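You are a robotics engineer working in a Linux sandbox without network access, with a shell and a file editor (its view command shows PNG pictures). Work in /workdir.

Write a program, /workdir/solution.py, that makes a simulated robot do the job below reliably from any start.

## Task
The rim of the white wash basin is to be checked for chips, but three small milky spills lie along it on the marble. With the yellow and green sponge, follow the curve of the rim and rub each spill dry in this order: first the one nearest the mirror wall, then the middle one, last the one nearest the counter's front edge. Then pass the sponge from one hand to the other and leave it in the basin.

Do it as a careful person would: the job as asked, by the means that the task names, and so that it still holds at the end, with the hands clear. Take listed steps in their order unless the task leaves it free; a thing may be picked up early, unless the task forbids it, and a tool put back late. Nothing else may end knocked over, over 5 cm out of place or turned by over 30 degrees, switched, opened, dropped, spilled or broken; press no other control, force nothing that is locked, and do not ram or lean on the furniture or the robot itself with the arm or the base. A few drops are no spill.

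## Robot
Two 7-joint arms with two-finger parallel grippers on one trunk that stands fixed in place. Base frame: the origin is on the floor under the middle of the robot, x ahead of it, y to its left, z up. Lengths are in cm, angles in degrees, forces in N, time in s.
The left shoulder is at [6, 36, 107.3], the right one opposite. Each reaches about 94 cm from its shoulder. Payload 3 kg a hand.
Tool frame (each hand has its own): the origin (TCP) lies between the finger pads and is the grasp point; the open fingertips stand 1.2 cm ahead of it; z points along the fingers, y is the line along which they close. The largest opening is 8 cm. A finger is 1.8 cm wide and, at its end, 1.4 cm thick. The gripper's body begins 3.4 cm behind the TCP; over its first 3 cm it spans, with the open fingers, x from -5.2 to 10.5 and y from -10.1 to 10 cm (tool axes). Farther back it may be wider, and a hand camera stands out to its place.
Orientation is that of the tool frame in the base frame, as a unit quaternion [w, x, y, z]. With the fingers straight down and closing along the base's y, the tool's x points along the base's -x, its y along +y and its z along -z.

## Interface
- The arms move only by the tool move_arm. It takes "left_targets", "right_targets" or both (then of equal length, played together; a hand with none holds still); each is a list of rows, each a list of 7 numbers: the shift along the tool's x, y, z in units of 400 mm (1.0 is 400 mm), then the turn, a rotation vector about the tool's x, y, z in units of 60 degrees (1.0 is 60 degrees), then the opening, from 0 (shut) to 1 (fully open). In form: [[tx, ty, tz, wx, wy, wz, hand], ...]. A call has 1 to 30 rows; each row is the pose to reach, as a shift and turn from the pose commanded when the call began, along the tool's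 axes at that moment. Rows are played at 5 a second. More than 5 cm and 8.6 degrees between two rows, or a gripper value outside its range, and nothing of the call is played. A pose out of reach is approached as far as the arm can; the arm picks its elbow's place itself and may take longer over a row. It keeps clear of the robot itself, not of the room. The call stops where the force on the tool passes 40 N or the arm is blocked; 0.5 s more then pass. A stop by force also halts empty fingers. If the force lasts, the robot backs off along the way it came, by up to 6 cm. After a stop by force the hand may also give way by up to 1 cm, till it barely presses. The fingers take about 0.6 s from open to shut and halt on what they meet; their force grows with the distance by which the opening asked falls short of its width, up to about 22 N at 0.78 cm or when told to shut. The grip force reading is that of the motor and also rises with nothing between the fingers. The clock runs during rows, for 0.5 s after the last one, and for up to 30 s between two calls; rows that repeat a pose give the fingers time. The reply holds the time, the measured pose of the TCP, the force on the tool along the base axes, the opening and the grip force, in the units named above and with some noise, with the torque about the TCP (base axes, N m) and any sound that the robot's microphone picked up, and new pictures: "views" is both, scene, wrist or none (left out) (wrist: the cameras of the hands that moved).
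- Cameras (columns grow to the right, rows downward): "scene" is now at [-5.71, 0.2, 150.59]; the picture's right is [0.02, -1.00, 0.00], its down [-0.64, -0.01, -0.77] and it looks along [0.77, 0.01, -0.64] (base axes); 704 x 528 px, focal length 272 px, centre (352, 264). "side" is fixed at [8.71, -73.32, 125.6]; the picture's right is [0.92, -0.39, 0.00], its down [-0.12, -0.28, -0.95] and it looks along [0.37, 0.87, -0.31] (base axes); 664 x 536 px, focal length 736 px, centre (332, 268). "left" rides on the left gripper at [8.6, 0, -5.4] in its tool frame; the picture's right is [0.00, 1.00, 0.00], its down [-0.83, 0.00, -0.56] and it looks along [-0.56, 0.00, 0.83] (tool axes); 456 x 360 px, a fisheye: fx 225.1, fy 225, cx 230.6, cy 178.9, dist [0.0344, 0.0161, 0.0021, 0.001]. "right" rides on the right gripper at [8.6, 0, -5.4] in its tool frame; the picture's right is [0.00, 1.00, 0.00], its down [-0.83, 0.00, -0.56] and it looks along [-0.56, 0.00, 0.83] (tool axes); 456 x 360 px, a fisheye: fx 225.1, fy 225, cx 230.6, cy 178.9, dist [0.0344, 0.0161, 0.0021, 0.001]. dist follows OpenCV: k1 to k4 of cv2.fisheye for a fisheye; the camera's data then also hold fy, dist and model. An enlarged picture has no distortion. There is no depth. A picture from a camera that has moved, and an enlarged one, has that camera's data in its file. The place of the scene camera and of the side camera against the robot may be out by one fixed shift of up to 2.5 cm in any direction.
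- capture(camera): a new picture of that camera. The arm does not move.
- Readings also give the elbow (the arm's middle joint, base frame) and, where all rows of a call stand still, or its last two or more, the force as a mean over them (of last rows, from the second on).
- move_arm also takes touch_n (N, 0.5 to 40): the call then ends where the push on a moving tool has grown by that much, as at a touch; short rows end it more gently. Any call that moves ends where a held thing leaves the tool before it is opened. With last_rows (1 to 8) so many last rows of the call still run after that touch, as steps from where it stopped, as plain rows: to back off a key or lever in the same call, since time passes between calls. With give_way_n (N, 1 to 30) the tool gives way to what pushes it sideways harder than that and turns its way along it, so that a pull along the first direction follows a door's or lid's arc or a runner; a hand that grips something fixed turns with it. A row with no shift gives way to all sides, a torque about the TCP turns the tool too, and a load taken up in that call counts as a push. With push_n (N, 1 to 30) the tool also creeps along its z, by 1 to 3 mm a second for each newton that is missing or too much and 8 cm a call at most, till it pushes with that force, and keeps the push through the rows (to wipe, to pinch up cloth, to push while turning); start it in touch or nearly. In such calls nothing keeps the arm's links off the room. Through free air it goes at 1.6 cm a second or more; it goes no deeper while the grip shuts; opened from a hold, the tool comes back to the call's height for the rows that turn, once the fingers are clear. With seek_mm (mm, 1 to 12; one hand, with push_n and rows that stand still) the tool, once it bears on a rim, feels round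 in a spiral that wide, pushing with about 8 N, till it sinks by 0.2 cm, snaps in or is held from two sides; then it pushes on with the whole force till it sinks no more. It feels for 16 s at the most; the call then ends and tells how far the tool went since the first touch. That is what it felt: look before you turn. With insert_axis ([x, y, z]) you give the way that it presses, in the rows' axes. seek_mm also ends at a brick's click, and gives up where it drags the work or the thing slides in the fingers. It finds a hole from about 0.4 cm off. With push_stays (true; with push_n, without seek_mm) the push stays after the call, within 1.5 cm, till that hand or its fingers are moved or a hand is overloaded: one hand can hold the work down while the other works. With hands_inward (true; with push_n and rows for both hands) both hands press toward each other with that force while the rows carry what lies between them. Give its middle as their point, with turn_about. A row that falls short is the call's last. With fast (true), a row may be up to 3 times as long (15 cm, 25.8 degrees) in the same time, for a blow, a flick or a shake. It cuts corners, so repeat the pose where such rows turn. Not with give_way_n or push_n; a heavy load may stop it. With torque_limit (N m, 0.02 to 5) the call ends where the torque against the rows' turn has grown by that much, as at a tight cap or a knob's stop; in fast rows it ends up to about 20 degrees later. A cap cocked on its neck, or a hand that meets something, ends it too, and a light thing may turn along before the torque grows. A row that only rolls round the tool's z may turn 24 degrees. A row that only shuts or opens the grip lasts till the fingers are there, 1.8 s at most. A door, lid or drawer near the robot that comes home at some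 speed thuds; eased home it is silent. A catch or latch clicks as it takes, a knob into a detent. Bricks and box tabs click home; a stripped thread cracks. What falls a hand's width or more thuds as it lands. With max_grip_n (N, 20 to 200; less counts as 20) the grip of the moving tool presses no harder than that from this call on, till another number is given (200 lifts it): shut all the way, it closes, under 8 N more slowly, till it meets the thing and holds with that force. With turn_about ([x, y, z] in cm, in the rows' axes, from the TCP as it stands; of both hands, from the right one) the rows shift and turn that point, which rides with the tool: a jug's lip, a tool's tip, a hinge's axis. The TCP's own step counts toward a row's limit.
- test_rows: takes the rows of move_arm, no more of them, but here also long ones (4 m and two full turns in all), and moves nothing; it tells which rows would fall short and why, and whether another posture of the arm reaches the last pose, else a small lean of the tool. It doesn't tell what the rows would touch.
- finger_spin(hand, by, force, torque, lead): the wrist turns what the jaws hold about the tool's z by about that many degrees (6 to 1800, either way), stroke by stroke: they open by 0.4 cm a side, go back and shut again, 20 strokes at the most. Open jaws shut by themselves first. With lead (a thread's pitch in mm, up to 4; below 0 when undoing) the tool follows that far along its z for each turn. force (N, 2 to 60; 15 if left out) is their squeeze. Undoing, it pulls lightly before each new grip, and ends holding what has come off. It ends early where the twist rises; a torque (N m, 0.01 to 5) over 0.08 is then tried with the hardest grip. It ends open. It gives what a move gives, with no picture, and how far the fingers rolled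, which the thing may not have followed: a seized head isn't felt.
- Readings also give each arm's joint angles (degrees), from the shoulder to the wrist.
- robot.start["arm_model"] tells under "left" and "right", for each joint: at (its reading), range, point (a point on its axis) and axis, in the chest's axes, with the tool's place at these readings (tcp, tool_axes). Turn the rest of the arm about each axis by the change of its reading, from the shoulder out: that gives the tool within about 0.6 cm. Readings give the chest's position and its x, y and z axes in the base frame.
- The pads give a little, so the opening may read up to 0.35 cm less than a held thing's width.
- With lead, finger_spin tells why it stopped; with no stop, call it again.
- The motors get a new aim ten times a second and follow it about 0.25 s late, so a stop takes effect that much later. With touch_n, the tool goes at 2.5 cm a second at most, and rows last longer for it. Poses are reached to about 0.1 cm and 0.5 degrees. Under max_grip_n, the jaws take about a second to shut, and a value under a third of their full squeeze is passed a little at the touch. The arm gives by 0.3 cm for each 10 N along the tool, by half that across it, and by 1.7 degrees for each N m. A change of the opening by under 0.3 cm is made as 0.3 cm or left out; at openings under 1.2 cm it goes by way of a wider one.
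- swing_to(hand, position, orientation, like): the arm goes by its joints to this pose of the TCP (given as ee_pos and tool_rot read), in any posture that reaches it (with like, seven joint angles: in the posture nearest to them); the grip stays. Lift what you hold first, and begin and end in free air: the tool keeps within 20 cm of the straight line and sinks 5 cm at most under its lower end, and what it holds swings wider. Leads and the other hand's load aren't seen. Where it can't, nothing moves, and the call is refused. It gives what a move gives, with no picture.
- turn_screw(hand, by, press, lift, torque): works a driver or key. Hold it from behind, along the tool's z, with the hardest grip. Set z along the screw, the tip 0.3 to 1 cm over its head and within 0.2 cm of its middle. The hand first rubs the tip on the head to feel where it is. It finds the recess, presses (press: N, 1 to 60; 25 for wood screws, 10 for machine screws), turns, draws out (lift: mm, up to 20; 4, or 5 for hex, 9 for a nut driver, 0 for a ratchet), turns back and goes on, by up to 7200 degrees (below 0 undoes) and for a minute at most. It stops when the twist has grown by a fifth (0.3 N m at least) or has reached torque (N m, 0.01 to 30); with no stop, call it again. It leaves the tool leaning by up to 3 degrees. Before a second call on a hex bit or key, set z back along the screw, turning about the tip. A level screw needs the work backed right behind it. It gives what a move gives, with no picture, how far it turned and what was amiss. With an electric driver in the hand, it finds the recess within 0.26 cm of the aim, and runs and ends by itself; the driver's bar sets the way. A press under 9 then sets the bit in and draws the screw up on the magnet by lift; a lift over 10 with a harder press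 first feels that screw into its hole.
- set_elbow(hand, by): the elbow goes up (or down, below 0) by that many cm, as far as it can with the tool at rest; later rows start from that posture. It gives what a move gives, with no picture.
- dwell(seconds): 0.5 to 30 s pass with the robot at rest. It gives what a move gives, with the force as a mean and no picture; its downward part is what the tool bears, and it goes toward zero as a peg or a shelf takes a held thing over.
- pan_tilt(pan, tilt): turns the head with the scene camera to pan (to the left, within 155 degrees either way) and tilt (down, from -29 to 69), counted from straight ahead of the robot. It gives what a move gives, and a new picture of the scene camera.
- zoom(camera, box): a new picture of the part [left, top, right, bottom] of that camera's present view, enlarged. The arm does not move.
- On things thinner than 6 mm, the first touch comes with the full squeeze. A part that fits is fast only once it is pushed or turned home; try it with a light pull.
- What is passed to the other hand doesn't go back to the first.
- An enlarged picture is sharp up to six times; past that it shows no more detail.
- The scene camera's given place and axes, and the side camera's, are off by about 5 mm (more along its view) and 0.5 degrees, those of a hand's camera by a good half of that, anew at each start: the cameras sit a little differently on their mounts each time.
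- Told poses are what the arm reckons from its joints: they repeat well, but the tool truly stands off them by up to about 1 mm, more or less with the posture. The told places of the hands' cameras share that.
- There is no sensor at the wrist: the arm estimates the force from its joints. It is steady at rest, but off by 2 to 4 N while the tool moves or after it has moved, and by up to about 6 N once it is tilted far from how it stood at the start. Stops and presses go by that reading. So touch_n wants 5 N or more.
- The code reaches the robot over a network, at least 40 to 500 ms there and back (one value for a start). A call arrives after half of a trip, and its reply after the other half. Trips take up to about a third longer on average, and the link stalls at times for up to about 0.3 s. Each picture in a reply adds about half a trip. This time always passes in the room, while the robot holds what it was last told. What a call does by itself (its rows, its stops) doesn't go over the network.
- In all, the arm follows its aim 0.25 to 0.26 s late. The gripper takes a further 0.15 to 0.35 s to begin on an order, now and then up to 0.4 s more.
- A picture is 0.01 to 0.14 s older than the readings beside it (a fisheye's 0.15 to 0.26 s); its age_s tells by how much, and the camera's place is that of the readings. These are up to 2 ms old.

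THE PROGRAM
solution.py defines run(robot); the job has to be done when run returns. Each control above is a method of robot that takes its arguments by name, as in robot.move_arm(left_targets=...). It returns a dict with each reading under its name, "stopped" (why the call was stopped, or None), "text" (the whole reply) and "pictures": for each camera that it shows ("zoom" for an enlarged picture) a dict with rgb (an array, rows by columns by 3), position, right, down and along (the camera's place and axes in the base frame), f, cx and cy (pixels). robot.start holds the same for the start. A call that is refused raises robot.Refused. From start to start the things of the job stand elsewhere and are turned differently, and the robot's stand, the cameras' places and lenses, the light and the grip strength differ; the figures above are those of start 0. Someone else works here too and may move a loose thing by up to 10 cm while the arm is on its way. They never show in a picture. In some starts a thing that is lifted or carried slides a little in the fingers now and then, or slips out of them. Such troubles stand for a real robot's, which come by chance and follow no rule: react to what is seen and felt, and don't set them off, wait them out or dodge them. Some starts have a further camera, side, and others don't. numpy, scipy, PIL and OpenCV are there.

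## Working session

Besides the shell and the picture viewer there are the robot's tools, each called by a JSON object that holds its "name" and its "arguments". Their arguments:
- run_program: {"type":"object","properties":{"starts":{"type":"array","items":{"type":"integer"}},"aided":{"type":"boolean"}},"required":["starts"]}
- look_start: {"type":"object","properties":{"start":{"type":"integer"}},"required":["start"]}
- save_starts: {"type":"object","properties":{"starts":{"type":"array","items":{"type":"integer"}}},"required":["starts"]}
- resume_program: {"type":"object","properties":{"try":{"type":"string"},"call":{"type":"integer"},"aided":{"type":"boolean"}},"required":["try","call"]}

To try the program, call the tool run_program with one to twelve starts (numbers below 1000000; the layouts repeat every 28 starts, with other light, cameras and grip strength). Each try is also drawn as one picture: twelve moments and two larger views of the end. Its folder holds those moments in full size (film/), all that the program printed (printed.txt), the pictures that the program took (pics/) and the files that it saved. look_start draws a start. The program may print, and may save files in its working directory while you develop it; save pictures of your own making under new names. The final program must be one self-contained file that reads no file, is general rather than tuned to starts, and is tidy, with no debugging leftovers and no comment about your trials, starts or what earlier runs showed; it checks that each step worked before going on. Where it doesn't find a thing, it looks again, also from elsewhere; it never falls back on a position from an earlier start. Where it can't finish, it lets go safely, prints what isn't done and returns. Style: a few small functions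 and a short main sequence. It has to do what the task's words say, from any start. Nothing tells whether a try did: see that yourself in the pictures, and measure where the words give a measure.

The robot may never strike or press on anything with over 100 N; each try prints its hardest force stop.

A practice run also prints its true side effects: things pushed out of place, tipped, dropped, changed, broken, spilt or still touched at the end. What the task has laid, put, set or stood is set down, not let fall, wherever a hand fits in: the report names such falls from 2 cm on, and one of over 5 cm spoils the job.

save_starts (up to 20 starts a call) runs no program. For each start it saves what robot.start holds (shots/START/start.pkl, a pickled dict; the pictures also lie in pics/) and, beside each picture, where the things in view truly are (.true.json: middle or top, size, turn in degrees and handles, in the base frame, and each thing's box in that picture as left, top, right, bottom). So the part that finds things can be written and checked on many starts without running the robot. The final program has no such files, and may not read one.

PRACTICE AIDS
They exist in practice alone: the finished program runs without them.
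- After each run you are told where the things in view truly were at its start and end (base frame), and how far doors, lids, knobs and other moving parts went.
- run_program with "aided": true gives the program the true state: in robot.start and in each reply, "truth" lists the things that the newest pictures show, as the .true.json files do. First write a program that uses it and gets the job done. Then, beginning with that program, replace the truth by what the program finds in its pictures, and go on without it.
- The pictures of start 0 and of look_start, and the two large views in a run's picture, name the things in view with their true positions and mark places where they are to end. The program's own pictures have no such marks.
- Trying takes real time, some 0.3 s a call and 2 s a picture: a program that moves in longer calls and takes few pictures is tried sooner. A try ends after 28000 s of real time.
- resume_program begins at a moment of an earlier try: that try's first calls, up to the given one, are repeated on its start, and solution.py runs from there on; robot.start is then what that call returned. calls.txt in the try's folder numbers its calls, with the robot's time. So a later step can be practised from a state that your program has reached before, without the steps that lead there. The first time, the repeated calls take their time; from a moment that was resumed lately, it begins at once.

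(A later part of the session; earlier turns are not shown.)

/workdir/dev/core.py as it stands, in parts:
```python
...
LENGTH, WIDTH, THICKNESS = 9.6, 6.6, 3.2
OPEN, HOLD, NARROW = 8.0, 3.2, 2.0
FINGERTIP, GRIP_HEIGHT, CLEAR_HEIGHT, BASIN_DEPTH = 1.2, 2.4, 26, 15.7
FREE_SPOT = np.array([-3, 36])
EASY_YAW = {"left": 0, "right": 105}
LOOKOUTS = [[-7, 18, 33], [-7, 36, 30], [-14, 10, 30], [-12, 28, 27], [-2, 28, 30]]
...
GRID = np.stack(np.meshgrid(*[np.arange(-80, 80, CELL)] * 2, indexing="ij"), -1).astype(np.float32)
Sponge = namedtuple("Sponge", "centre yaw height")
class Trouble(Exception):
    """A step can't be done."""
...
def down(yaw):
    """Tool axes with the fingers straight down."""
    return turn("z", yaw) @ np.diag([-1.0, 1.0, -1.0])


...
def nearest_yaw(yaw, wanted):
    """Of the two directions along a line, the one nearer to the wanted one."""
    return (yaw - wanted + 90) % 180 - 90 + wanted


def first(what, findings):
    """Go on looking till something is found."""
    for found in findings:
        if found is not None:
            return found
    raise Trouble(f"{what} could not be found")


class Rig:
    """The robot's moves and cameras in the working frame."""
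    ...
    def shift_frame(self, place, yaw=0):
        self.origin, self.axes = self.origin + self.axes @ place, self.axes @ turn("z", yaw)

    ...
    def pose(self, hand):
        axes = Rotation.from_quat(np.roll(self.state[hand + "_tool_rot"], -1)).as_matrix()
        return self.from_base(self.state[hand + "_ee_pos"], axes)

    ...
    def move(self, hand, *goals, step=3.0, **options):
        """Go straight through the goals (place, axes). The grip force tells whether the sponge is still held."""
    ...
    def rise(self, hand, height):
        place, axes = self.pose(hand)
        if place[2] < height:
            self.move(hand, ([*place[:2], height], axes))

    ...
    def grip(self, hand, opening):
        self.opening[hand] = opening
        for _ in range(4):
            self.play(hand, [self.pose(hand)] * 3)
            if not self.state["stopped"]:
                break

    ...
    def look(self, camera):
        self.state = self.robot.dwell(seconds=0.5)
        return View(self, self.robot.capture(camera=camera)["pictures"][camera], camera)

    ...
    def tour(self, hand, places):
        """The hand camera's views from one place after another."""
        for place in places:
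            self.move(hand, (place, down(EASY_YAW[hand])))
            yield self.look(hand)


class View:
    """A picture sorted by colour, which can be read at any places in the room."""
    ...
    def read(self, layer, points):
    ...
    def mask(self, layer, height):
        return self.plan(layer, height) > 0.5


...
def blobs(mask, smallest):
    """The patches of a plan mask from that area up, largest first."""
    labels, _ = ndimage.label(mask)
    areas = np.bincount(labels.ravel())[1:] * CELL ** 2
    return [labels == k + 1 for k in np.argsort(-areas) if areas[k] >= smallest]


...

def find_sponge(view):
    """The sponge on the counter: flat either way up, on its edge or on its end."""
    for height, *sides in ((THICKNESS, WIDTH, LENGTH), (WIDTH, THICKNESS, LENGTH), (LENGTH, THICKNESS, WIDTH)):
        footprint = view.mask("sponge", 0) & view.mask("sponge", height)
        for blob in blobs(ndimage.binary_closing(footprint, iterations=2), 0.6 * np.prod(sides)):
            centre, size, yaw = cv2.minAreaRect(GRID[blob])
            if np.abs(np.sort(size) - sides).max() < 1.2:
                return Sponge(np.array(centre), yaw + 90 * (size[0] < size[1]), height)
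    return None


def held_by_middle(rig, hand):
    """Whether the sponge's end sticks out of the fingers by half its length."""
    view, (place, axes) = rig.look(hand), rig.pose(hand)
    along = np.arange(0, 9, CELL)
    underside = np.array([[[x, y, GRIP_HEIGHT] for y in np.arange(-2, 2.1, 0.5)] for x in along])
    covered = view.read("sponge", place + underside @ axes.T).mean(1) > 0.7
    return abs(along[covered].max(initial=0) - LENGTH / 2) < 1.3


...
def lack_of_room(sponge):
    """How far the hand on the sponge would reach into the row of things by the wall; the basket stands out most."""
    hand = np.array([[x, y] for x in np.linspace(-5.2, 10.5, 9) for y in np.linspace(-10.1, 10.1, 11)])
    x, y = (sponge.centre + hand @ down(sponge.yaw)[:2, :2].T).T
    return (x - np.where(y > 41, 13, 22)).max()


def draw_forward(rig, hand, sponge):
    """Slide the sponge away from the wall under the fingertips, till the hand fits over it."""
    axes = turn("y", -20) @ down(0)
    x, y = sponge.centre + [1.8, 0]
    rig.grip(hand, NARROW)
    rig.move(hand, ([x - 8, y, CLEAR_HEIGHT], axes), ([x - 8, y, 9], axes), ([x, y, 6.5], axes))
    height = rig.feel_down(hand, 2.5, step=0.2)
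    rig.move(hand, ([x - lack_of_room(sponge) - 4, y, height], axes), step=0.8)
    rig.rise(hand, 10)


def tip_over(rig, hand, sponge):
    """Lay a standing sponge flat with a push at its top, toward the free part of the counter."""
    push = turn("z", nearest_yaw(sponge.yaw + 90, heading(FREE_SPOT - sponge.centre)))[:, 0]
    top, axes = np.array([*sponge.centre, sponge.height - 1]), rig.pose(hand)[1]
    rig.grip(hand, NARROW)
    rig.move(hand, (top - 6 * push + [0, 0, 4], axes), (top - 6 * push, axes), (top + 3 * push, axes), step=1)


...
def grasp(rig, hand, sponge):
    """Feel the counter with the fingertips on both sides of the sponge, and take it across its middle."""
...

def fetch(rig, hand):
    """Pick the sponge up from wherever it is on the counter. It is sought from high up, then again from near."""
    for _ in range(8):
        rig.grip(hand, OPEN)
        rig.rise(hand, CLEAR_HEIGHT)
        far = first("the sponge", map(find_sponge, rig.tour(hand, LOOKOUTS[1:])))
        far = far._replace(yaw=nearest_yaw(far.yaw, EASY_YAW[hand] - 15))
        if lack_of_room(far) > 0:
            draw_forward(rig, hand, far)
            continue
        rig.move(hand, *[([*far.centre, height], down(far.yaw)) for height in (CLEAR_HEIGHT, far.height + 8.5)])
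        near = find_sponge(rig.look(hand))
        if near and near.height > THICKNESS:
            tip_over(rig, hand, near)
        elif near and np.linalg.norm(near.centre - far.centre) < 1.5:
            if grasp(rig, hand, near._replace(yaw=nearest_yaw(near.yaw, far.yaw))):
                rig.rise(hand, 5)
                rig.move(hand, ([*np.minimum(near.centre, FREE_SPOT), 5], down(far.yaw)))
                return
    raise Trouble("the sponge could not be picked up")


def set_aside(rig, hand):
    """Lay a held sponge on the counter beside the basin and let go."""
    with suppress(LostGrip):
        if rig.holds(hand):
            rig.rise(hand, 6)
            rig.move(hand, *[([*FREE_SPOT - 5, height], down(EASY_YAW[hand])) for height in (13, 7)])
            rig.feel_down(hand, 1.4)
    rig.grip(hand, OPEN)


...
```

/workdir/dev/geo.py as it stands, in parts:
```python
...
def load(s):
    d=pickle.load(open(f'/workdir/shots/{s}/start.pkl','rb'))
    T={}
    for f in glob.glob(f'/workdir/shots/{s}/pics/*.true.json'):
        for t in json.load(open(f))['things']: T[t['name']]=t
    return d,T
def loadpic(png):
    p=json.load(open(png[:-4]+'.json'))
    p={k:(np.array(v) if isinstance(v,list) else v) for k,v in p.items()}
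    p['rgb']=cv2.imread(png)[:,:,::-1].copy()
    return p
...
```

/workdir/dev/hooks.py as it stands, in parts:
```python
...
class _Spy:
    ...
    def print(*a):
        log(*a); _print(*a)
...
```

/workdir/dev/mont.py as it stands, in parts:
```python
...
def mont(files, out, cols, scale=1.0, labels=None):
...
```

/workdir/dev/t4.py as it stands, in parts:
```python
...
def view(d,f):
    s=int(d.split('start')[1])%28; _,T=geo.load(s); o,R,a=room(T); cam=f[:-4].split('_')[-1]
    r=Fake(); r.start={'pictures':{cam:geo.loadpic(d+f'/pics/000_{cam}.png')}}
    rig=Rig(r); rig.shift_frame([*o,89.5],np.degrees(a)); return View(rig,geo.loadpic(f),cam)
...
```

```bash
cd /workdir && cat dev/jobs.py; echo ------; cat dev/hooks.py; echo ------; cat dev/t4.py; echo -----; cat dev/ev.py; ls runs
```

```text
_JOBS = {
 0: [('^put_in_basin/move R', 1, 0.1)],
 2: [('offer/move L', 2, 1.0), ('^put_in_basin/move R', 1, 0.5)],
 3: [('take_over/move R', 1, 0.8, 'left'), ('^put_in_basin/move R', 1, 0.8)],
 7: [('offer/move L', 2, 0.8), ('^put_in_basin/move R', 3, 0.5)],
 5: [('offer/move L', 2, 1.0), ('take_over/move R', 2, 1.0, [-3.5, 0, 0]), ('^put_in_basin/move R', 1, 0.2)],
 12: [('offer/move L', 2, 0.7), ('offer/move L', 4, 0.5), ('^put_in_basin/move R', 1, 0.03)],
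}
------


# ---- dev logging
import json as _json, sys as _sys, time as _time
np.set_printoptions(precision=2, suppress=True, linewidth=220)
class _Spy:
    def __init__(s, robot):
        s._r = robot; s.start = robot.start; s.Refused = robot.Refused; s.n = 0; s.jobs = [list(j) for j in _JOBS.get(_KEYS.get(tuple(robot.start['left_ee_pos'])), [])]; s.f = open('spy.txt', 'w')
    def inject(s, name, fn, kw, tag, rig):
        if name == 'move_arm':
            h = 'left' if 'left_targets' in kw else 'right'
            for job in s.jobs:
                if re.search(job[0], tag + ' ' + h[0].upper()):
                    job[1] -= 1
                    if job[1] == 0:
                        rows = kw[h + '_targets']; k = max(1, int(round(len(rows) * job[2])))
                        kind = job[3] if len(job) > 3 else 'drop'
                        s.f.write(f'INJECT {job}\n')
                        if isinstance(kind, list):
                            return fn(**{**kw, h + '_targets': [list(np.array(r) + [*np.array(kind) / 40, 0, 0, 0, 0]) for r in rows]})
                        r = fn(**{**kw, h + '_targets': rows[:k]})
                        g = h if kind == 'drop' else 'left'
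                        for _ in range(2): r = fn(**{g + '_targets': [[0] * 6 + [1.0]] * 2})
                        for _ in range(2): r = fn(**{g + '_targets': [[0] * 6 + [HOLD / OPEN]] * 2})
                        r['stopped'] = f'stopped in row {k}: the held thing left the tool'
                        return r
        return fn(**kw)
    def __getattr__(s, name):
        fn = getattr(s._r, name)
        def call(**kw):
            s.n += 1
            fr = _sys._getframe(1); names = []; rig = None
            while fr and fr.f_code.co_name != 'run':
                names.append(fr.f_code.co_name); rig = rig or fr.f_locals.get('self'); fr = fr.f_back
            tag = '/'.join(n for n in names[::-1] if n not in ('play', '<lambda>', '<genexpr>', '<listcomp>', 'with_sponge', 'first', 'wrapped'))
            try: r = s.inject(name, fn, kw, tag, rig)
            except Exception as e:
                s.f.write(f'{s.n} {tag} REFUSED {e}\n'); s.f.flush(); raise
            opts = {k: v for k, v in kw.items() if not k.endswith('_targets') and k not in ('position', 'orientation', 'like', 'hand')}
            line = f'{s.n} t={r.get("time_s")} {tag} {opts or ""}'
            for h in ('left', 'right'):
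                if h + '_targets' in kw and name == 'move_arm' or kw.get('hand') == h:
                    ax = Rotation.from_quat(np.roll(r[h + '_tool_rot'], -1)).as_matrix()
                    p, a = rig.from_base(r[h + '_ee_pos'], ax)
                    line += f' {h[0].upper()} n={len(kw.get(h + "_targets", []))} p={p} yaw={heading(-a[:, 0]):.0f} F={r[h + "_contact_force"]} o={r[h + "_opening"]} g={r[h + "_finger_force"]} J={np.round(r[h + "_joint angles"]).astype(int)} el={rig.from_base(r[h + "_elbow"], ax)[0].round()}'
            if r.get('stopped'): line += ' STOP ' + r["stopped"].replace('stopped in ', '').replace('the force on the tool changed by as much as was asked', 'touch').split('; the commanded')[0]
            ex = ' | '.join(l.strip() for l in r.get('text', '').split('\n') if l.strip() and not l.strip().startswith(('time_s', 'left_', 'right_', 'chest', 'head pan', 'left joints', 'right joints')))
            if r.get('stopped'): ex = ex.replace(r['stopped'], '')
            if ex.strip(' |') and name != 'capture': line += ' >> ' + ex[:200]
            for t in r.get('truth', []):
                if t['name'] == 'sponge':
                    c = np.array(t['corners']); e = max([c[1] - c[0], c[2] - c[1]], key=np.linalg.norm) @ rig.axes
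                    line += f' TRUE {rig.from_base(t["centre"], np.eye(3))[0]} yaw {(heading(e) + 90) % 180 - 90:.0f} top {t["top_z"] - rig.origin[2]:.1f}'
            if name != 'dwell': s.f.write(line + '\n'); s.f.flush()
            return r
        return call
_KEYS = {(55.56, 25.55, 118.4): 0, (57.13, 32.25, 114.51): 1, (57.2, 33.36, 118.47): 2, (45.58, 27.5, 113.73): 3, (54.09, 17.38, 118.65): 4, (36.05, 41.69, 111.95): 5, (52.64, 29.76, 111.37): 6, (56.94, 28.86, 115.66): 7, (60.19, 34.88, 117.27): 8, (60.07, 27.86, 112.15): 9, (49.92, 16.75, 116.95): 10, (54.88, 29.61, 111.03): 11, (55.49, 26.35, 119.31): 12, (49.5, 19.43, 120.09): 13, (49.05, 22.05, 113.15): 14, (46.78, 26.75, 118.92): 15, (52.9, 22.97, 117.13): 16, (60.85, 25.31, 117.37): 17, (56.01, 26.36, 113.69): 18, (47.47, 20.74, 112.26): 19, (50.04, 21.95, 118.53): 20, (49.05, 17.65, 120.45): 21, (62.31, 28.2, 113.53): 22, (49.06, 15.2, 120.98): 23, (54.6, 29.42, 118.2): 24, (48.81, 17.45, 112.17): 25, (58.57, 20.25, 114.75): 26, (63.8, 19.42, 113.37): 27}

_run = run
_print = print
def run(robot):
    global print
    spy = _Spy(robot)
    def log(*a):
        _print(*a, file=spy.f); spy.f.flush()
    def print(*a):
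        log(*a); _print(*a)
    def wrap(name):
        fn = globals()[name]
        def wrapped(*a):
            r = fn(*a); log('#', name, np.round(r, 2) if isinstance(r, (float, list)) else r); return r
        globals()[name] = wrapped
    for name in ('find_counter', 'find_basin', 'find_spills', 'find_sponge', 'held_by_middle', 'lies_in_basin', 'looks_dry'): wrap(name)
    _run(spy)
------
import sys,glob,re,json; sys.path.insert(0,'/workdir/dev')
import geo, core, mont; from core import *; from room import room
np.set_printoptions(precision=1,suppress=True,linewidth=200)
class Fake: pass
def cases(prefix):
    """every picture handed to find_sponge, with the truth"""
    for d in sorted(glob.glob(f'/workdir/runs/{prefix}*')):
        lines=open(d+'/spy.txt').read().split('\n'); pics=[f for f in sorted(glob.glob(d+'/pics/*.png')) if '/000_' not in f]
        k=-1
        for i,l in enumerate(lines):
            if re.match(r'\d+ t=\S+ \S*(look|look_about) ',l):
                k+=1
                if lines[i+1].startswith('# find_sponge'):
                    m=re.search(r'TRUE \[(.*?)\] yaw (\S+) top (\S+)',l)
                    yield d,pics[k],'tour' in l,(np.array(m[1].split(),float),float(m[2]),float(m[3])) if m else None
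def view(d,f):
    s=int(d.split('start')[1])%28; _,T=geo.load(s); o,R,a=room(T); cam=f[:-4].split('_')[-1]
    r=Fake(); r.start={'pictures':{cam:geo.loadpic(d+f'/pics/000_{cam}.png')}}
    rig=Rig(r); rig.shift_frame([*o,89.5],np.degrees(a)); return View(rig,geo.loadpic(f),cam)
if __name__=='__main__':
    tiles=[];seen=set()
    for d,f,far,t in [*cases('016'),*cases('017')]:
        key=(d,far,tuple(t[0].round()) if t else None,tuple(geo.loadpic(f)['position'].round(-1)))
        if key in seen or t is None or t[0][1]>38: continue
        seen.add(key); v=view(d,f); out=f'{d[-11:]} {f[-13:-4]} {"far " if far else "near"} top {t[2]}'
        for h,*sides in ((3.2,6.6,9.6),(6.6,3.2,9.6),(9.6,3.2,6.6)):
            b=blobs(ndimage.binary_closing(v.mask('sponge',0)&v.mask('sponge',h),iterations=2),5)
            b=[x for x in b if np.linalg.norm(GRID[x].mean(0)-t[0][:2])<8]
            out+=' | '+(str(np.sort(cv2.minAreaRect(GRID[b[0]])[1])-sides)+f' {b[0].sum()*.04/np.prod(sides):.2f}' if b else '-')
        r=find_sponge(v); ok=r is not None and abs(r.height-t[2])<1
        print(out,'' if ok else 'BAD')
        if not ok:
            im=v.picture['rgb'][:,:,::-1].copy(); im[v.sponge&~ndimage.binary_erosion(v.sponge)]=(255,0,255); cv2.putText(im,out[:24],(5,350),0,.6,(0,255,0),2); tiles.append(im)
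    mont.mont(tiles[:16],'/workdir/dev/m1.png',4,0.8)
-----
import sys,re,glob
for d in sorted(glob.glob(f'/workdir/runs/{sys.argv[1]}*')):
    out=[]; want=False
    for l in open(d+'/spy.txt'):
        l=l.rstrip()
        if l.startswith('INJECT'): out.append('\n  '+l[7:]); want=True
        elif l.startswith('# find_sponge'):
            m=re.search(r'\[(.*?)\].*yaw=(?:np.float\d+\()?([-\d.]+)',l); out.append('sp('+(re.sub(r'\s+','',m[1])+f' {float(m[2]):.0f}'+('' if 'height=3.2' in l else ' up'+l[-4:-1]) if m else '-')+')')
        elif re.match('# (held|lies|looks)',l): out.append(l[2:6]+('+' if 'True' in l else '-'))
        elif l.startswith('Not'): out.append('\n  '+l)
        elif re.search('STOP (?!.*(touch|left the tool))|REFUSED|out of reach',l) and 'raise_elbow' not in l: out.append('\n  !!'+re.sub(r' +',' ',l)[:260]+'\n')
        elif 'TRUE' in l and want and 'look' in l: out.append('@'+re.sub(r' +',' ',l[l.index('TRUE')+5:])); want=False
        elif re.search(r'(draw_forward|topple|set_aside|tip_over)/(grip|move)',l) and (not out or out[-1]!=l.split()[2].split('/')[-2]): out.append(l.split()[2].split('/')[-2])
    print(d.split('/')[-1],' '.join(out))
003_start5
004_start0
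005_start0
006_start0
007_start0
008_start0
009_start0
009_start5
010_start1
010_start2
010_start3
010_start4
010_start5
010_start6
010_start7
010_start8
011_start3
012_start5
013_start10
013_start11
013_start12
013_start13
013_start14
013_start15
013_start4
013_start5
013_start6
013_start9
014_start1013
014_start1024
014_start1025
014_start1026
014_start1027
014_start1028
014_start1030
014_start1034
014_start1035
015_start2016
015_start2017
015_start2018
015_start2019
015_start2023
015_start2024
015_start2037
015_start2039
015_start2040
015_start2041
016_start0
016_start1
016_start11
016_start2
016_start3
016_start5
016_start7
016_start9
017_start0
017_start12
017_start2
017_start3
017_start5
017_start7
```

```bash
cd /workdir && cp dev/core.py dev/core_v2.py && python dev/t4.py 2>&1 | grep -v "top 3.2.*[0-9-] *$" | cut -c1-170 | head -60; cat dev/t3.py
```

```text
/016_start0 194_right far  top 9.5 | [-2.9 -1.2] 0.44 | [-0.3 -2.5] 0.62 | [-0.9 -0.5] 0.60 
/016_start0 197_right far  top 9.5 | [ 1.1 -0.6] 0.96 | [ 2.6 -2.8] 1.16 | [-0.  -0.6] 0.78 BAD
/016_start0 200_right near top 9.5 | [2.6 1.7] 1.30 | [ 2.7 -1.5] 1.31 | [-0.4 -1. ] 0.61 
/016_start0 209_right far  top 9.5 | [ 0.9 -0.5] 0.96 | [ 2.7 -3. ] 1.17 | [-0.1 -0.7] 0.77 BAD
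/016_start2 /088_left far  top 9.5 | [-1.2 -2.2] 0.58 | [ 0.6 -3. ] 0.75 | [-0.8 -0.8] 0.58 BAD
/016_start2 /091_left far  top 9.5 | [ 0.4 -0.4] 0.86 | [ 1.8 -2.2] 1.11 | [ 0.  -0.8] 0.85 BAD
/016_start2 /095_left near top 9.5 | [-1.  5.] 1.10 | [0.8 0. ] 1.12 | [-0.6 -1.2] 0.64 BAD
/016_start2 /117_left far  top 9.5 | [0.6 0. ] 0.73 | [ 2.  -1.8] 1.01 | [ 0.2 -0.6] 0.71 BAD
/016_start3 /104_left far  top 9.5 | [-0.8 -2. ] 0.63 | [ 0.8 -3. ] 0.83 | [-0.7 -0.6] 0.66 
/016_start3 /107_left far  top 9.5 | [0.4 0. ] 0.86 | [ 1.8 -1.8] 1.12 | [-0.  -0.6] 0.88 BAD
/016_start3 /111_left near top 9.5 | [-1.   4.7] 1.15 | [ 0.9 -0. ] 1.21 | [-0.4 -1.2] 0.69 BAD
/016_start7 /124_left far  top 9.5 | [-0.7 -1.6] 0.61 | [ 1.1 -2.8] 0.79 | [-0.4 -1.1] 0.59 BAD
/016_start7 /127_left far  top 9.5 | [ 1.3 -0.7] 0.88 | [ 2.4 -2. ] 1.16 | [ 0.3 -0.4] 0.89 
/016_start7 /131_left far  top 9.5 | [-2.6 -0.2] 0.51 | [ 0.2 -2. ] 0.73 | [-0.2 -0.6] 0.71 
/017_start0 105_right far  top 9.5 | [-2.8 -1.2] 0.46 | [-0.  -2.5] 0.68 | [-0.6 -0.6] 0.70 
/017_start0 108_right near top 9.5 | [-2.2  1.5] 0.70 | [ 0.4 -1.4] 0.92 | [-0.3 -0.8] 0.78 
017_start12 135_right far  top 9.5 | [-2.8 -0.9] 0.47 | [-0.2 -2.3] 0.66 | [-1.  -0.5] 0.62 
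017_start12 138_right near top 9.5 | [-1.9  2.2] 0.80 | [ 0.7 -0.8] 1.05 | [-0.  -0.4] 0.90 BAD
/017_start2 /092_left far  top 9.4 | [-1.  -2.2] 0.59 | [ 0.8 -3. ] 0.77 | [-0.8 -0.8] 0.60 BAD
/017_start2 /096_left near top 9.4 | [-2.1  1.7] 0.73 | [ 0.4 -1.2] 0.94 | [-0.1 -0.6] 0.80 
/017_start2 /104_left far  top 3.1 | [ 0.1 -0.1] 0.94 | [ 2.6 -1. ] 1.55 | [2. 1.] 1.80 
/017_start2 /108_left near top 3.1 | [-0.2 -0.4] 0.90 | [ 1.6 -3.6] 0.92 | [-0.2 -3.4] 0.51 
/017_start2 147_right far  top 3.2 | [-0.2 -1.4] 0.70 | [ 2.  -2.6] 1.05 | [ 1.  -0.4] 1.09 BAD
/017_start2 155_right far  top 3.2 | [-0.3 -1.6] 0.69 | [ 2.  -2.4] 1.04 | [ 1.  -0.4] 1.08 BAD
/017_start3 /106_left far  top 9.5 | [-0.8 -2. ] 0.62 | [ 0.8 -3. ] 0.82 | [-0.6 -0.8] 0.65 
/017_start3 /110_left near top 9.5 | [-2.1  1.6] 0.73 | [ 0.5 -1.3] 0.94 | [-0.2 -0.8] 0.81 
/017_start3 160_right far  top 3.2 | [-0.1 -2.2] 0.65 | [ 2.2 -3. ] 0.97 | [ 1.1 -0.9] 1.00 BAD
/017_start5 /096_left far  top 9.5 | [-1.5  0.8] 0.66 | [ 0.4 -1.9] 0.78 | [-1.  -0.9] 0.50 BAD
/017_start5 /100_left far  top 9.5 | [-0.2 -2.2] 0.68 | [ 1.4 -3. ] 0.92 | [-0.1 -0.8] 0.78 
/017_start5 /103_left near top 9.5 | [-2.4  0.8] 0.63 | [ 0.3 -1.7] 0.83 | [-0.4 -1.1] 0.69 
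/017_start5 176_right far  top 3.2 | [-4.4 -4.4] 0.11 | - | - BAD
/017_start7 /096_left far  top 6.5 | [-2.7 -3.2] 0.32 | [-0.7 -4.1] 0.35 | - BAD
/017_start7 /100_left far  top 6.5 | [-1.  1.] 0.85 | [ 0.3 -0.1] 0.95 | [-1.6  1.5] 0.51 BAD
/017_start7 /103_left near top 6.5 | [-2.5  3.1] 0.66 | [-0.3 -1.1] 0.67 | [-1.  -1.8] 0.44 
/017_start7 /109_left far  top 6.5 | [-3.  -3.2] 0.32 | [-0.9 -4.2] 0.33 | - BAD
import sys,glob,re,json; sys.path.insert(0,'/workdir/dev')
import geo, core, core_v1; from core import *
core_v1.print=lambda *a:None
np.set_printoptions(precision=2,suppress=True,linewidth=200)
class Fake: pass
E=[]
for d in sorted(glob.glob('runs/01[345]*')):
    s=int(d.split('start')[1])%28; _,T=geo.load(s)
    r=Fake(); r.start={'pictures':{'left':geo.loadpic(d+'/pics/000_left.png')}}
    out=d[5:]
    fs=sorted(glob.glob(d+'/pics/*_left.png'))
    c=np.array(T['sponge']['corners'])[:,:2]; e=max([c[1]-c[0],c[2]-c[1]],key=np.linalg.norm)
    for f in fs[5:7]:
        for M in (core_v1,core):
            rig=M.Rig(r); rig.shift_frame([50,0,89.5]); sp=M.find_sponge(M.View(rig,geo.loadpic(f),'left'))
            if sp is None: out+=' | -'; continue
            err=[*(sp.centre+[50,0]-T['sponge']['centre'][:2]),(sp.yaw-heading(e)+90)%180-90]
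            out+=f' | {err[0]:.1f} {err[1]:.1f} {err[2]:.1f}'
    print(out)
```

```bash
cd /workdir && python - <<'EOF'
import re
s=open('dev/core.py').read()
old=s[s.index('def find_sponge(view):'):s.index('def held_by_middle')]
new='''def find_sponge(view):
    """The sponge on the counter: flat, on its edge or on its end, whichever fits its outline best."""
    best, least = None, 1.5
    for height, *sides in ((THICKNESS, WIDTH, LENGTH), (WIDTH, THICKNESS, LENGTH), (LENGTH, THICKNESS, WIDTH)):
        footprint = view.mask("sponge", 0) & view.mask("sponge", height)
        for blob in blobs(ndimage.binary_closing(footprint, iterations=2), 0.45 * np.prod(sides)):
            centre, size, yaw = cv2.minAreaRect(GRID[blob])
            misfit = np.abs(np.sort(size) - sides).max()
            if misfit < least:
                best, least = Sponge(np.array(centre), yaw + 90 * (size[0] < size[1]), height), misfit
    return best


'''
s=s.replace(old,new)
old=s[s.index('def fetch(rig, hand):'):s.index('def set_aside')]
new='''def seek_sponge(rig, hand):
    """Find the sponge from high up and, where the hand has room, close in till two looks in a row agree."""
    rig.grip(hand, OPEN)
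    seen = None
    for _ in range(5):
        rig.rise(hand, CLEAR_HEIGHT)
        lookouts = sorted(LOOKOUTS, key=lambda place: np.linalg.norm(place - rig.pose(hand)[0]))
        guess = facing(seen or first("the sponge", map(find_sponge, rig.tour(hand, lookouts))), EASY_YAW[hand] - 15)
        if lack_of_room(guess) > 0:
            return guess
        rig.move(hand, *[([*guess.centre, height], down(guess.yaw)) for height in (CLEAR_HEIGHT, guess.height + 8.5)])
        seen = find_sponge(rig.look(hand))
        if seen and np.linalg.norm(seen.centre - guess.centre) < 1.5:
            return facing(seen, guess.yaw)
    raise Trouble("the sponge's place could not be made sure of")


def fetch(rig, hand):
    """Pick the sponge up from wherever it is on the counter, and bring it out from the wall."""
    for _ in range(8):
        sponge = seek_sponge(rig, hand)
        if lack_of_room(sponge) > 0:
            draw_forward(rig, hand, sponge)
        elif sponge.height > THICKNESS:
            tip_over(rig, hand, sponge)
        elif grasp(rig, hand, sponge):
            rig.rise(hand, 5)
            rig.move(hand, ([*np.minimum(sponge.centre, FREE_SPOT), 5], down(sponge.yaw)))
            return
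    raise Trouble("the sponge could not be picked up")


'''
s=s.replace(old,new)
s=s.replace('''def first(what, findings):''','''def facing(sponge, wanted):
    return sponge._replace(yaw=nearest_yaw(sponge.yaw, wanted))


def first(what, findings):''')
s=s.replace('''    x, y = sponge.centre + [1.8, 0]
    rig.grip(hand, NARROW)
''','''    x, y = sponge.centre + [1.8, 0]
    rig.rise(hand, CLEAR_HEIGHT)
    rig.grip(hand, NARROW)
''')
open('dev/core.py','w').write(s)
EOF
cat > dev/t5.py <<'EOF'
"""best-fit find_sponge on every hand picture of unaided runs taken before the first touch"""
import sys,glob,re,json; sys.path.insert(0,'/workdir/dev')
import geo, core; from core import *
from multiprocessing import Pool
np.set_printoptions(precision=2,suppress=True,linewidth=200)
class Fake: pass
def one(d):
    s=int(d.split('start')[1])%28; _,T=geo.load(s)
    r=Fake(); r.start={'pictures':{'left':geo.loadpic(d+'/pics/000_left.png')}}
    out=d[5:].ljust(14)
    fs=sorted(glob.glob(d+'/pics/*_left.png'))
    for f in fs[3:7]:
        rig=Rig(r); rig.shift_frame([50,0,89.5]); v=View(rig,geo.loadpic(f),'left'); out+=' |'
        c=np.array(T['sponge']['centre'][:2])-[50,0]
        for h,*sides in ((3.2,6.6,9.6),(6.6,3.2,9.6),(9.6,3.2,6.6)):
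            b=blobs(ndimage.binary_closing(v.mask('sponge',0)&v.mask('sponge',h),iterations=2),0.45*np.prod(sides))
            m=[(np.abs(np.sort(cv2.minAreaRect(GRID[x])[1])-sides).max(),np.linalg.norm(GRID[x].mean(0)-c)) for x in b]
            mine=[a for a,dd in m if dd<12]; other=[a for a,dd in m if dd>=12]
            out+=f' {min(mine):.1f}' if mine else '  - '
            if other and min(other)<2.5: out+=f'(FP {min(other):.1f})'
    return out
if __name__=='__main__':
    with Pool(4) as p:
        for o in p.map(one,sorted(glob.glob('runs/01[345]*'))): print(o)
EOF
python dev/t5.py; python dev/t4.py | grep BAD | cut -c1-150
```

```text
013_start10    | 0.3(FP 1.6) 4.1  -  | 0.1 3.2 1.9 | 0.2(FP 2.1) 3.1 1.4 | 0.0 2.7 2.0
013_start11    | 0.3(FP 1.8) 1.3  -  | 0.3 1.4 0.9 | 0.4 1.7 1.0 | 0.4 3.9  - 
013_start12    | 0.2(FP 1.7) 1.2  -  | 0.3 1.5 0.2 | 0.4 1.9 0.2 | 0.3 3.8  - 
013_start13    | 0.2(FP 1.6) 1.4  -  | 0.2 1.6 0.0 | 0.3 1.7 0.3 | 0.2 3.6  - 
013_start14    | 0.2(FP 1.9) 2.2 1.2 | 0.2 2.6 1.8 | 0.2 2.6 1.5 | 0.2 3.7  - 
013_start15    | 0.1(FP 1.5) 1.2  -  | 0.1 2.0 0.9 | 0.1(FP 1.9) 1.9 1.0 | 0.3 1.9 0.7
013_start4     | 0.1(FP 1.9) 2.8  -  | 0.0 1.1 1.8 | 0.0 1.2  -  | 0.1 1.5 0.8
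013_start5     | 0.4(FP 2.0) 2.1  -  | 0.4 2.2 1.1 | 0.4 2.4 1.5 | 0.8 4.2  - 
013_start6     | 0.3(FP 1.6) 1.3  -  | 0.3 1.9  -  | 0.3 1.9  -  | 0.1 1.6  - (FP 1.0)
013_start9     | 0.7 3.5 2.6 | 0.7 2.6 1.9 | 0.3 2.6 1.9 | 0.8 4.2  - 
014_start1013  | 0.4 2.0  -  | 0.2 2.4 1.5 | 0.3(FP 1.6) 2.5 1.5 | 0.3 3.8  - 
014_start1024  | 0.2(FP 1.7) 2.8 2.3 | 0.2(FP 1.8) 1.6 0.9 | 0.1(FP 1.8) 1.4 0.9 | 0.5 3.9  - 
014_start1025  | 0.3(FP 1.7) 1.7  -  | 0.1(FP 1.8) 1.4 0.9 | 0.1(FP 2.1) 1.7 0.9 | 0.4 3.9  - 
014_start1026  | 0.1(FP 1.9) 1.2  -  | 0.3 1.7 1.3 | 0.1 1.5 1.1 | 0.1 3.4 3.2
014_start1027  | 0.4(FP 1.9) 2.9 2.2 | 0.3 2.8 2.1 | 0.2 2.8 2.1 | 0.5 3.9  - 
014_start1028  | 0.4(FP 1.7) 2.9 2.1 | 0.2(FP 2.1) 2.7 2.1 | 0.1 2.6 2.1 | 0.4 3.9  - 
014_start1030  | 0.4(FP 1.8) 1.6  -  | 0.0 2.0 1.1 | 0.3 2.3 1.0 | 0.5 3.9  - 
014_start1034  | 0.3(FP 1.7) 4.1  -  | 0.4 3.1 1.6 | 0.3 3.4 1.5 | 0.3(FP 1.8) 2.6 1.6
014_start1035  | 0.4(FP 1.8) 3.6 2.7 | 0.3(FP 1.9) 2.9 2.0 | 0.3(FP 1.8) 3.0 2.2 | 0.2(FP 1.9) 2.6 2.0
015_start2016  | 0.3(FP 1.6) 1.9  -  | 0.1(FP 1.9) 1.7 1.0 | 0.0(FP 1.8) 1.6 0.9 | 0.2 3.7  - 
015_start2017  | 0.2(FP 1.9) 2.4  -  | 0.1 1.8 1.1 | 0.2 1.8 1.0 | 0.3 3.9  - 
015_start2018  | 0.4(FP 1.6) 1.2 1.6 | 0.4 2.4 1.7 | 0.2 2.6 1.9 | 0.6 4.0  - 
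015_start2019  | 0.2(FP 1.8) 2.9 2.2 | 0.2 2.1 0.8 | 0.3 2.0 0.7 | 0.1 3.3 3.2
015_start2023  | 0.3 2.5  -  | 0.2 3.0 2.6 | 0.2(FP 1.6) 2.9 2.6 | 0.3 3.7  - 
015_start2024  | 0.4(FP 2.0) 1.8  -  | 0.3 2.4 1.4 | 0.4 2.8 2.1 | 0.3 2.3 1.2
015_start2037  | 0.1(FP 1.8) 3.3 2.7 | 0.1 1.7 0.2 | 0.1 1.6 0.1 | 0.6 3.9  - 
015_start2039  | 0.4(FP 1.7) 3.6 2.6 | 0.2 2.8 2.1 | 0.2 2.7 2.1 | 0.4 3.8  - 
015_start2040  | 0.1(FP 1.3) 1.9  -  | 0.1 2.5 1.5 | 0.1 2.6 1.8 | 0.2 3.5  - 
015_start2041  | 0.0(FP 1.6) 3.3  -  | 0.1 1.9 0.4 | 0.0 1.6 0.2 | 0.4 3.8  - 
/016_start2 /091_left far  top 9.5 | [ 0.4 -0.4] 0.86 | [ 1.8 -2.2] 1.11 | [ 0.  -0.8] 0.85 BAD
/016_start2 /095_left near top 9.5 | [-1.  5.] 1.10 | [0.8 0. ] 1.12 | [-0.6 -1.2] 0.64 BAD
/016_start3 /107_left far  top 9.5 | [0.4 0. ] 0.86 | [ 1.8 -1.8] 1.12 | [-0.  -0.6] 0.88 BAD
/016_start3 /111_left near top 9.5 | [-1.   4.7] 1.15 | [ 0.9 -0. ] 1.21 | [-0.4 -1.2] 0.69 BAD
/017_start2 147_right far  top 3.2 | [-0.2 -1.4] 0.70 | [ 2.  -2.6] 1.05 | [ 1.  -0.4] 1.09 BAD
/017_start2 155_right far  top 3.2 | [-0.3 -1.6] 0.69 | [ 2.  -2.4] 1.04 | [ 1.  -0.4] 1.08 BAD
/017_start3 160_right far  top 3.2 | [-0.1 -2.2] 0.65 | [ 2.2 -3. ] 0.97 | [ 1.1 -0.9] 1.00 BAD
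/017_start5 176_right far  top 3.2 | [-4.4 -4.4] 0.11 | - | - BAD
/017_start7 /096_left far  top 6.5 | [-2.7 -3.2] 0.32 | [-0.7 -4.1] 0.35 | - BAD
/017_start7 /109_left far  top 6.5 | [-3.  -3.2] 0.32 | [-0.9 -4.2] 0.33 | - BAD
```

```bash
cd /workdir && cat > dev/t6.py <<'EOF'
import sys,glob,re,json; sys.path.insert(0,'/workdir/dev')
import geo, core, mont; from core import *
np.set_printoptions(precision=2,suppress=True,linewidth=200)
class Fake: pass
tiles=[]
for d,k in (('runs/015_start2040',3),('runs/013_start6',6),('runs/013_start15',3),('runs/014_start1035',5),('runs/015_start2023',5),('runs/014_start1034',6)):
    s=int(d.split('start')[1])%28; _,T=geo.load(s)
    r=Fake(); r.start={'pictures':{'left':geo.loadpic(d+'/pics/000_left.png')}}
    f=sorted(glob.glob(d+'/pics/*_left.png'))[k]
    rig=Rig(r); rig.shift_frame([50,0,89.5]); v=View(rig,geo.loadpic(f),'left')
    c=np.array(T['sponge']['centre'][:2])-[50,0]
    for h,*sides in ((3.2,6.6,9.6),(6.6,3.2,9.6),(9.6,3.2,6.6)):
        for x in blobs(ndimage.binary_closing(v.mask('sponge',0)&v.mask('sponge',h),iterations=2),0.45*np.prod(sides)):
            print(d,h,GRID[x].mean(0)-c,np.sort(cv2.minAreaRect(GRID[x])[1])-sides,round(x.sum()*.04/np.prod(sides),2))
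    im=v.picture['rgb'][:,:,::-1].copy(); im[v.sponge&~ndimage.binary_erosion(v.sponge)]=(255,0,255); tiles.append(im)
mont.mont(tiles,'/workdir/dev/m1.png',3,1.0)
EOF
python dev/t6.py
```

```text
runs/015_start2040 3.2 [-0.03  0.15] [-0.    0.06] 0.95
runs/015_start2040 3.2 [ 37.46 -96.42] [-1.79  1.98] 0.74
runs/015_start2040 3.2 [ 37.38 -43.58] [-1.3   1.28] 0.56
runs/015_start2040 6.6 [-0.46 -1.34] [ 0.83 -1.86] 0.96
runs/013_start6 3.2 [-10.22  -0.69] [-0.09 -0.12] 0.92
runs/013_start6 6.6 [-11.14  -0.91] [ 1.57 -1.16] 1.24
runs/013_start6 9.6 [-11.96  -1.07] [0.03 0.98] 1.08
runs/013_start15 3.2 [ 0.14 -0.03] [-0.09 -0.12] 0.92
runs/013_start15 3.2 [ 21.46 -92.13] [-1.77  2.05] 0.71
runs/013_start15 3.2 [ 21.39 -39.88] [-1.48  0.2 ] 0.53
runs/013_start15 6.6 [-1.09 -1.1 ] [-0.06 -1.2 ] 0.8
runs/014_start1035 3.2 [-0.04 -0.34] [-0.03 -0.32] 0.89
runs/014_start1035 3.2 [ 20.2  -40.78] [-1.76 -0.07] 0.46
runs/014_start1035 6.6 [-1.51 -0.41] [ 2.18 -2.99] 1.08
runs/014_start1035 9.6 [-2.84 -0.49] [ 0.65 -2.22] 0.77
runs/015_start2023 3.2 [0.11 0.01] [ 0.04 -0.17] 0.9
runs/015_start2023 3.2 [ 19.71 -48.52] [-1.56 -0.7 ] 0.45
runs/015_start2023 6.6 [-1.34 -0.66] [ 1.63 -2.88] 0.97
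runs/015_start2023 9.6 [-2.61 -1.26] [ 0.2 -2.6] 0.6
runs/014_start1034 3.2 [-7.53  0.43] [-0.06 -0.26] 0.93
runs/014_start1034 3.2 [ 21.41 -49.58] [-1.77 -0.39] 0.45
runs/014_start1034 6.6 [-8.39 -0.45] [ 2.62 -2.63] 1.27
runs/014_start1034 9.6 [-9.14 -1.23] [ 1.64 -1.41] 1.14
```

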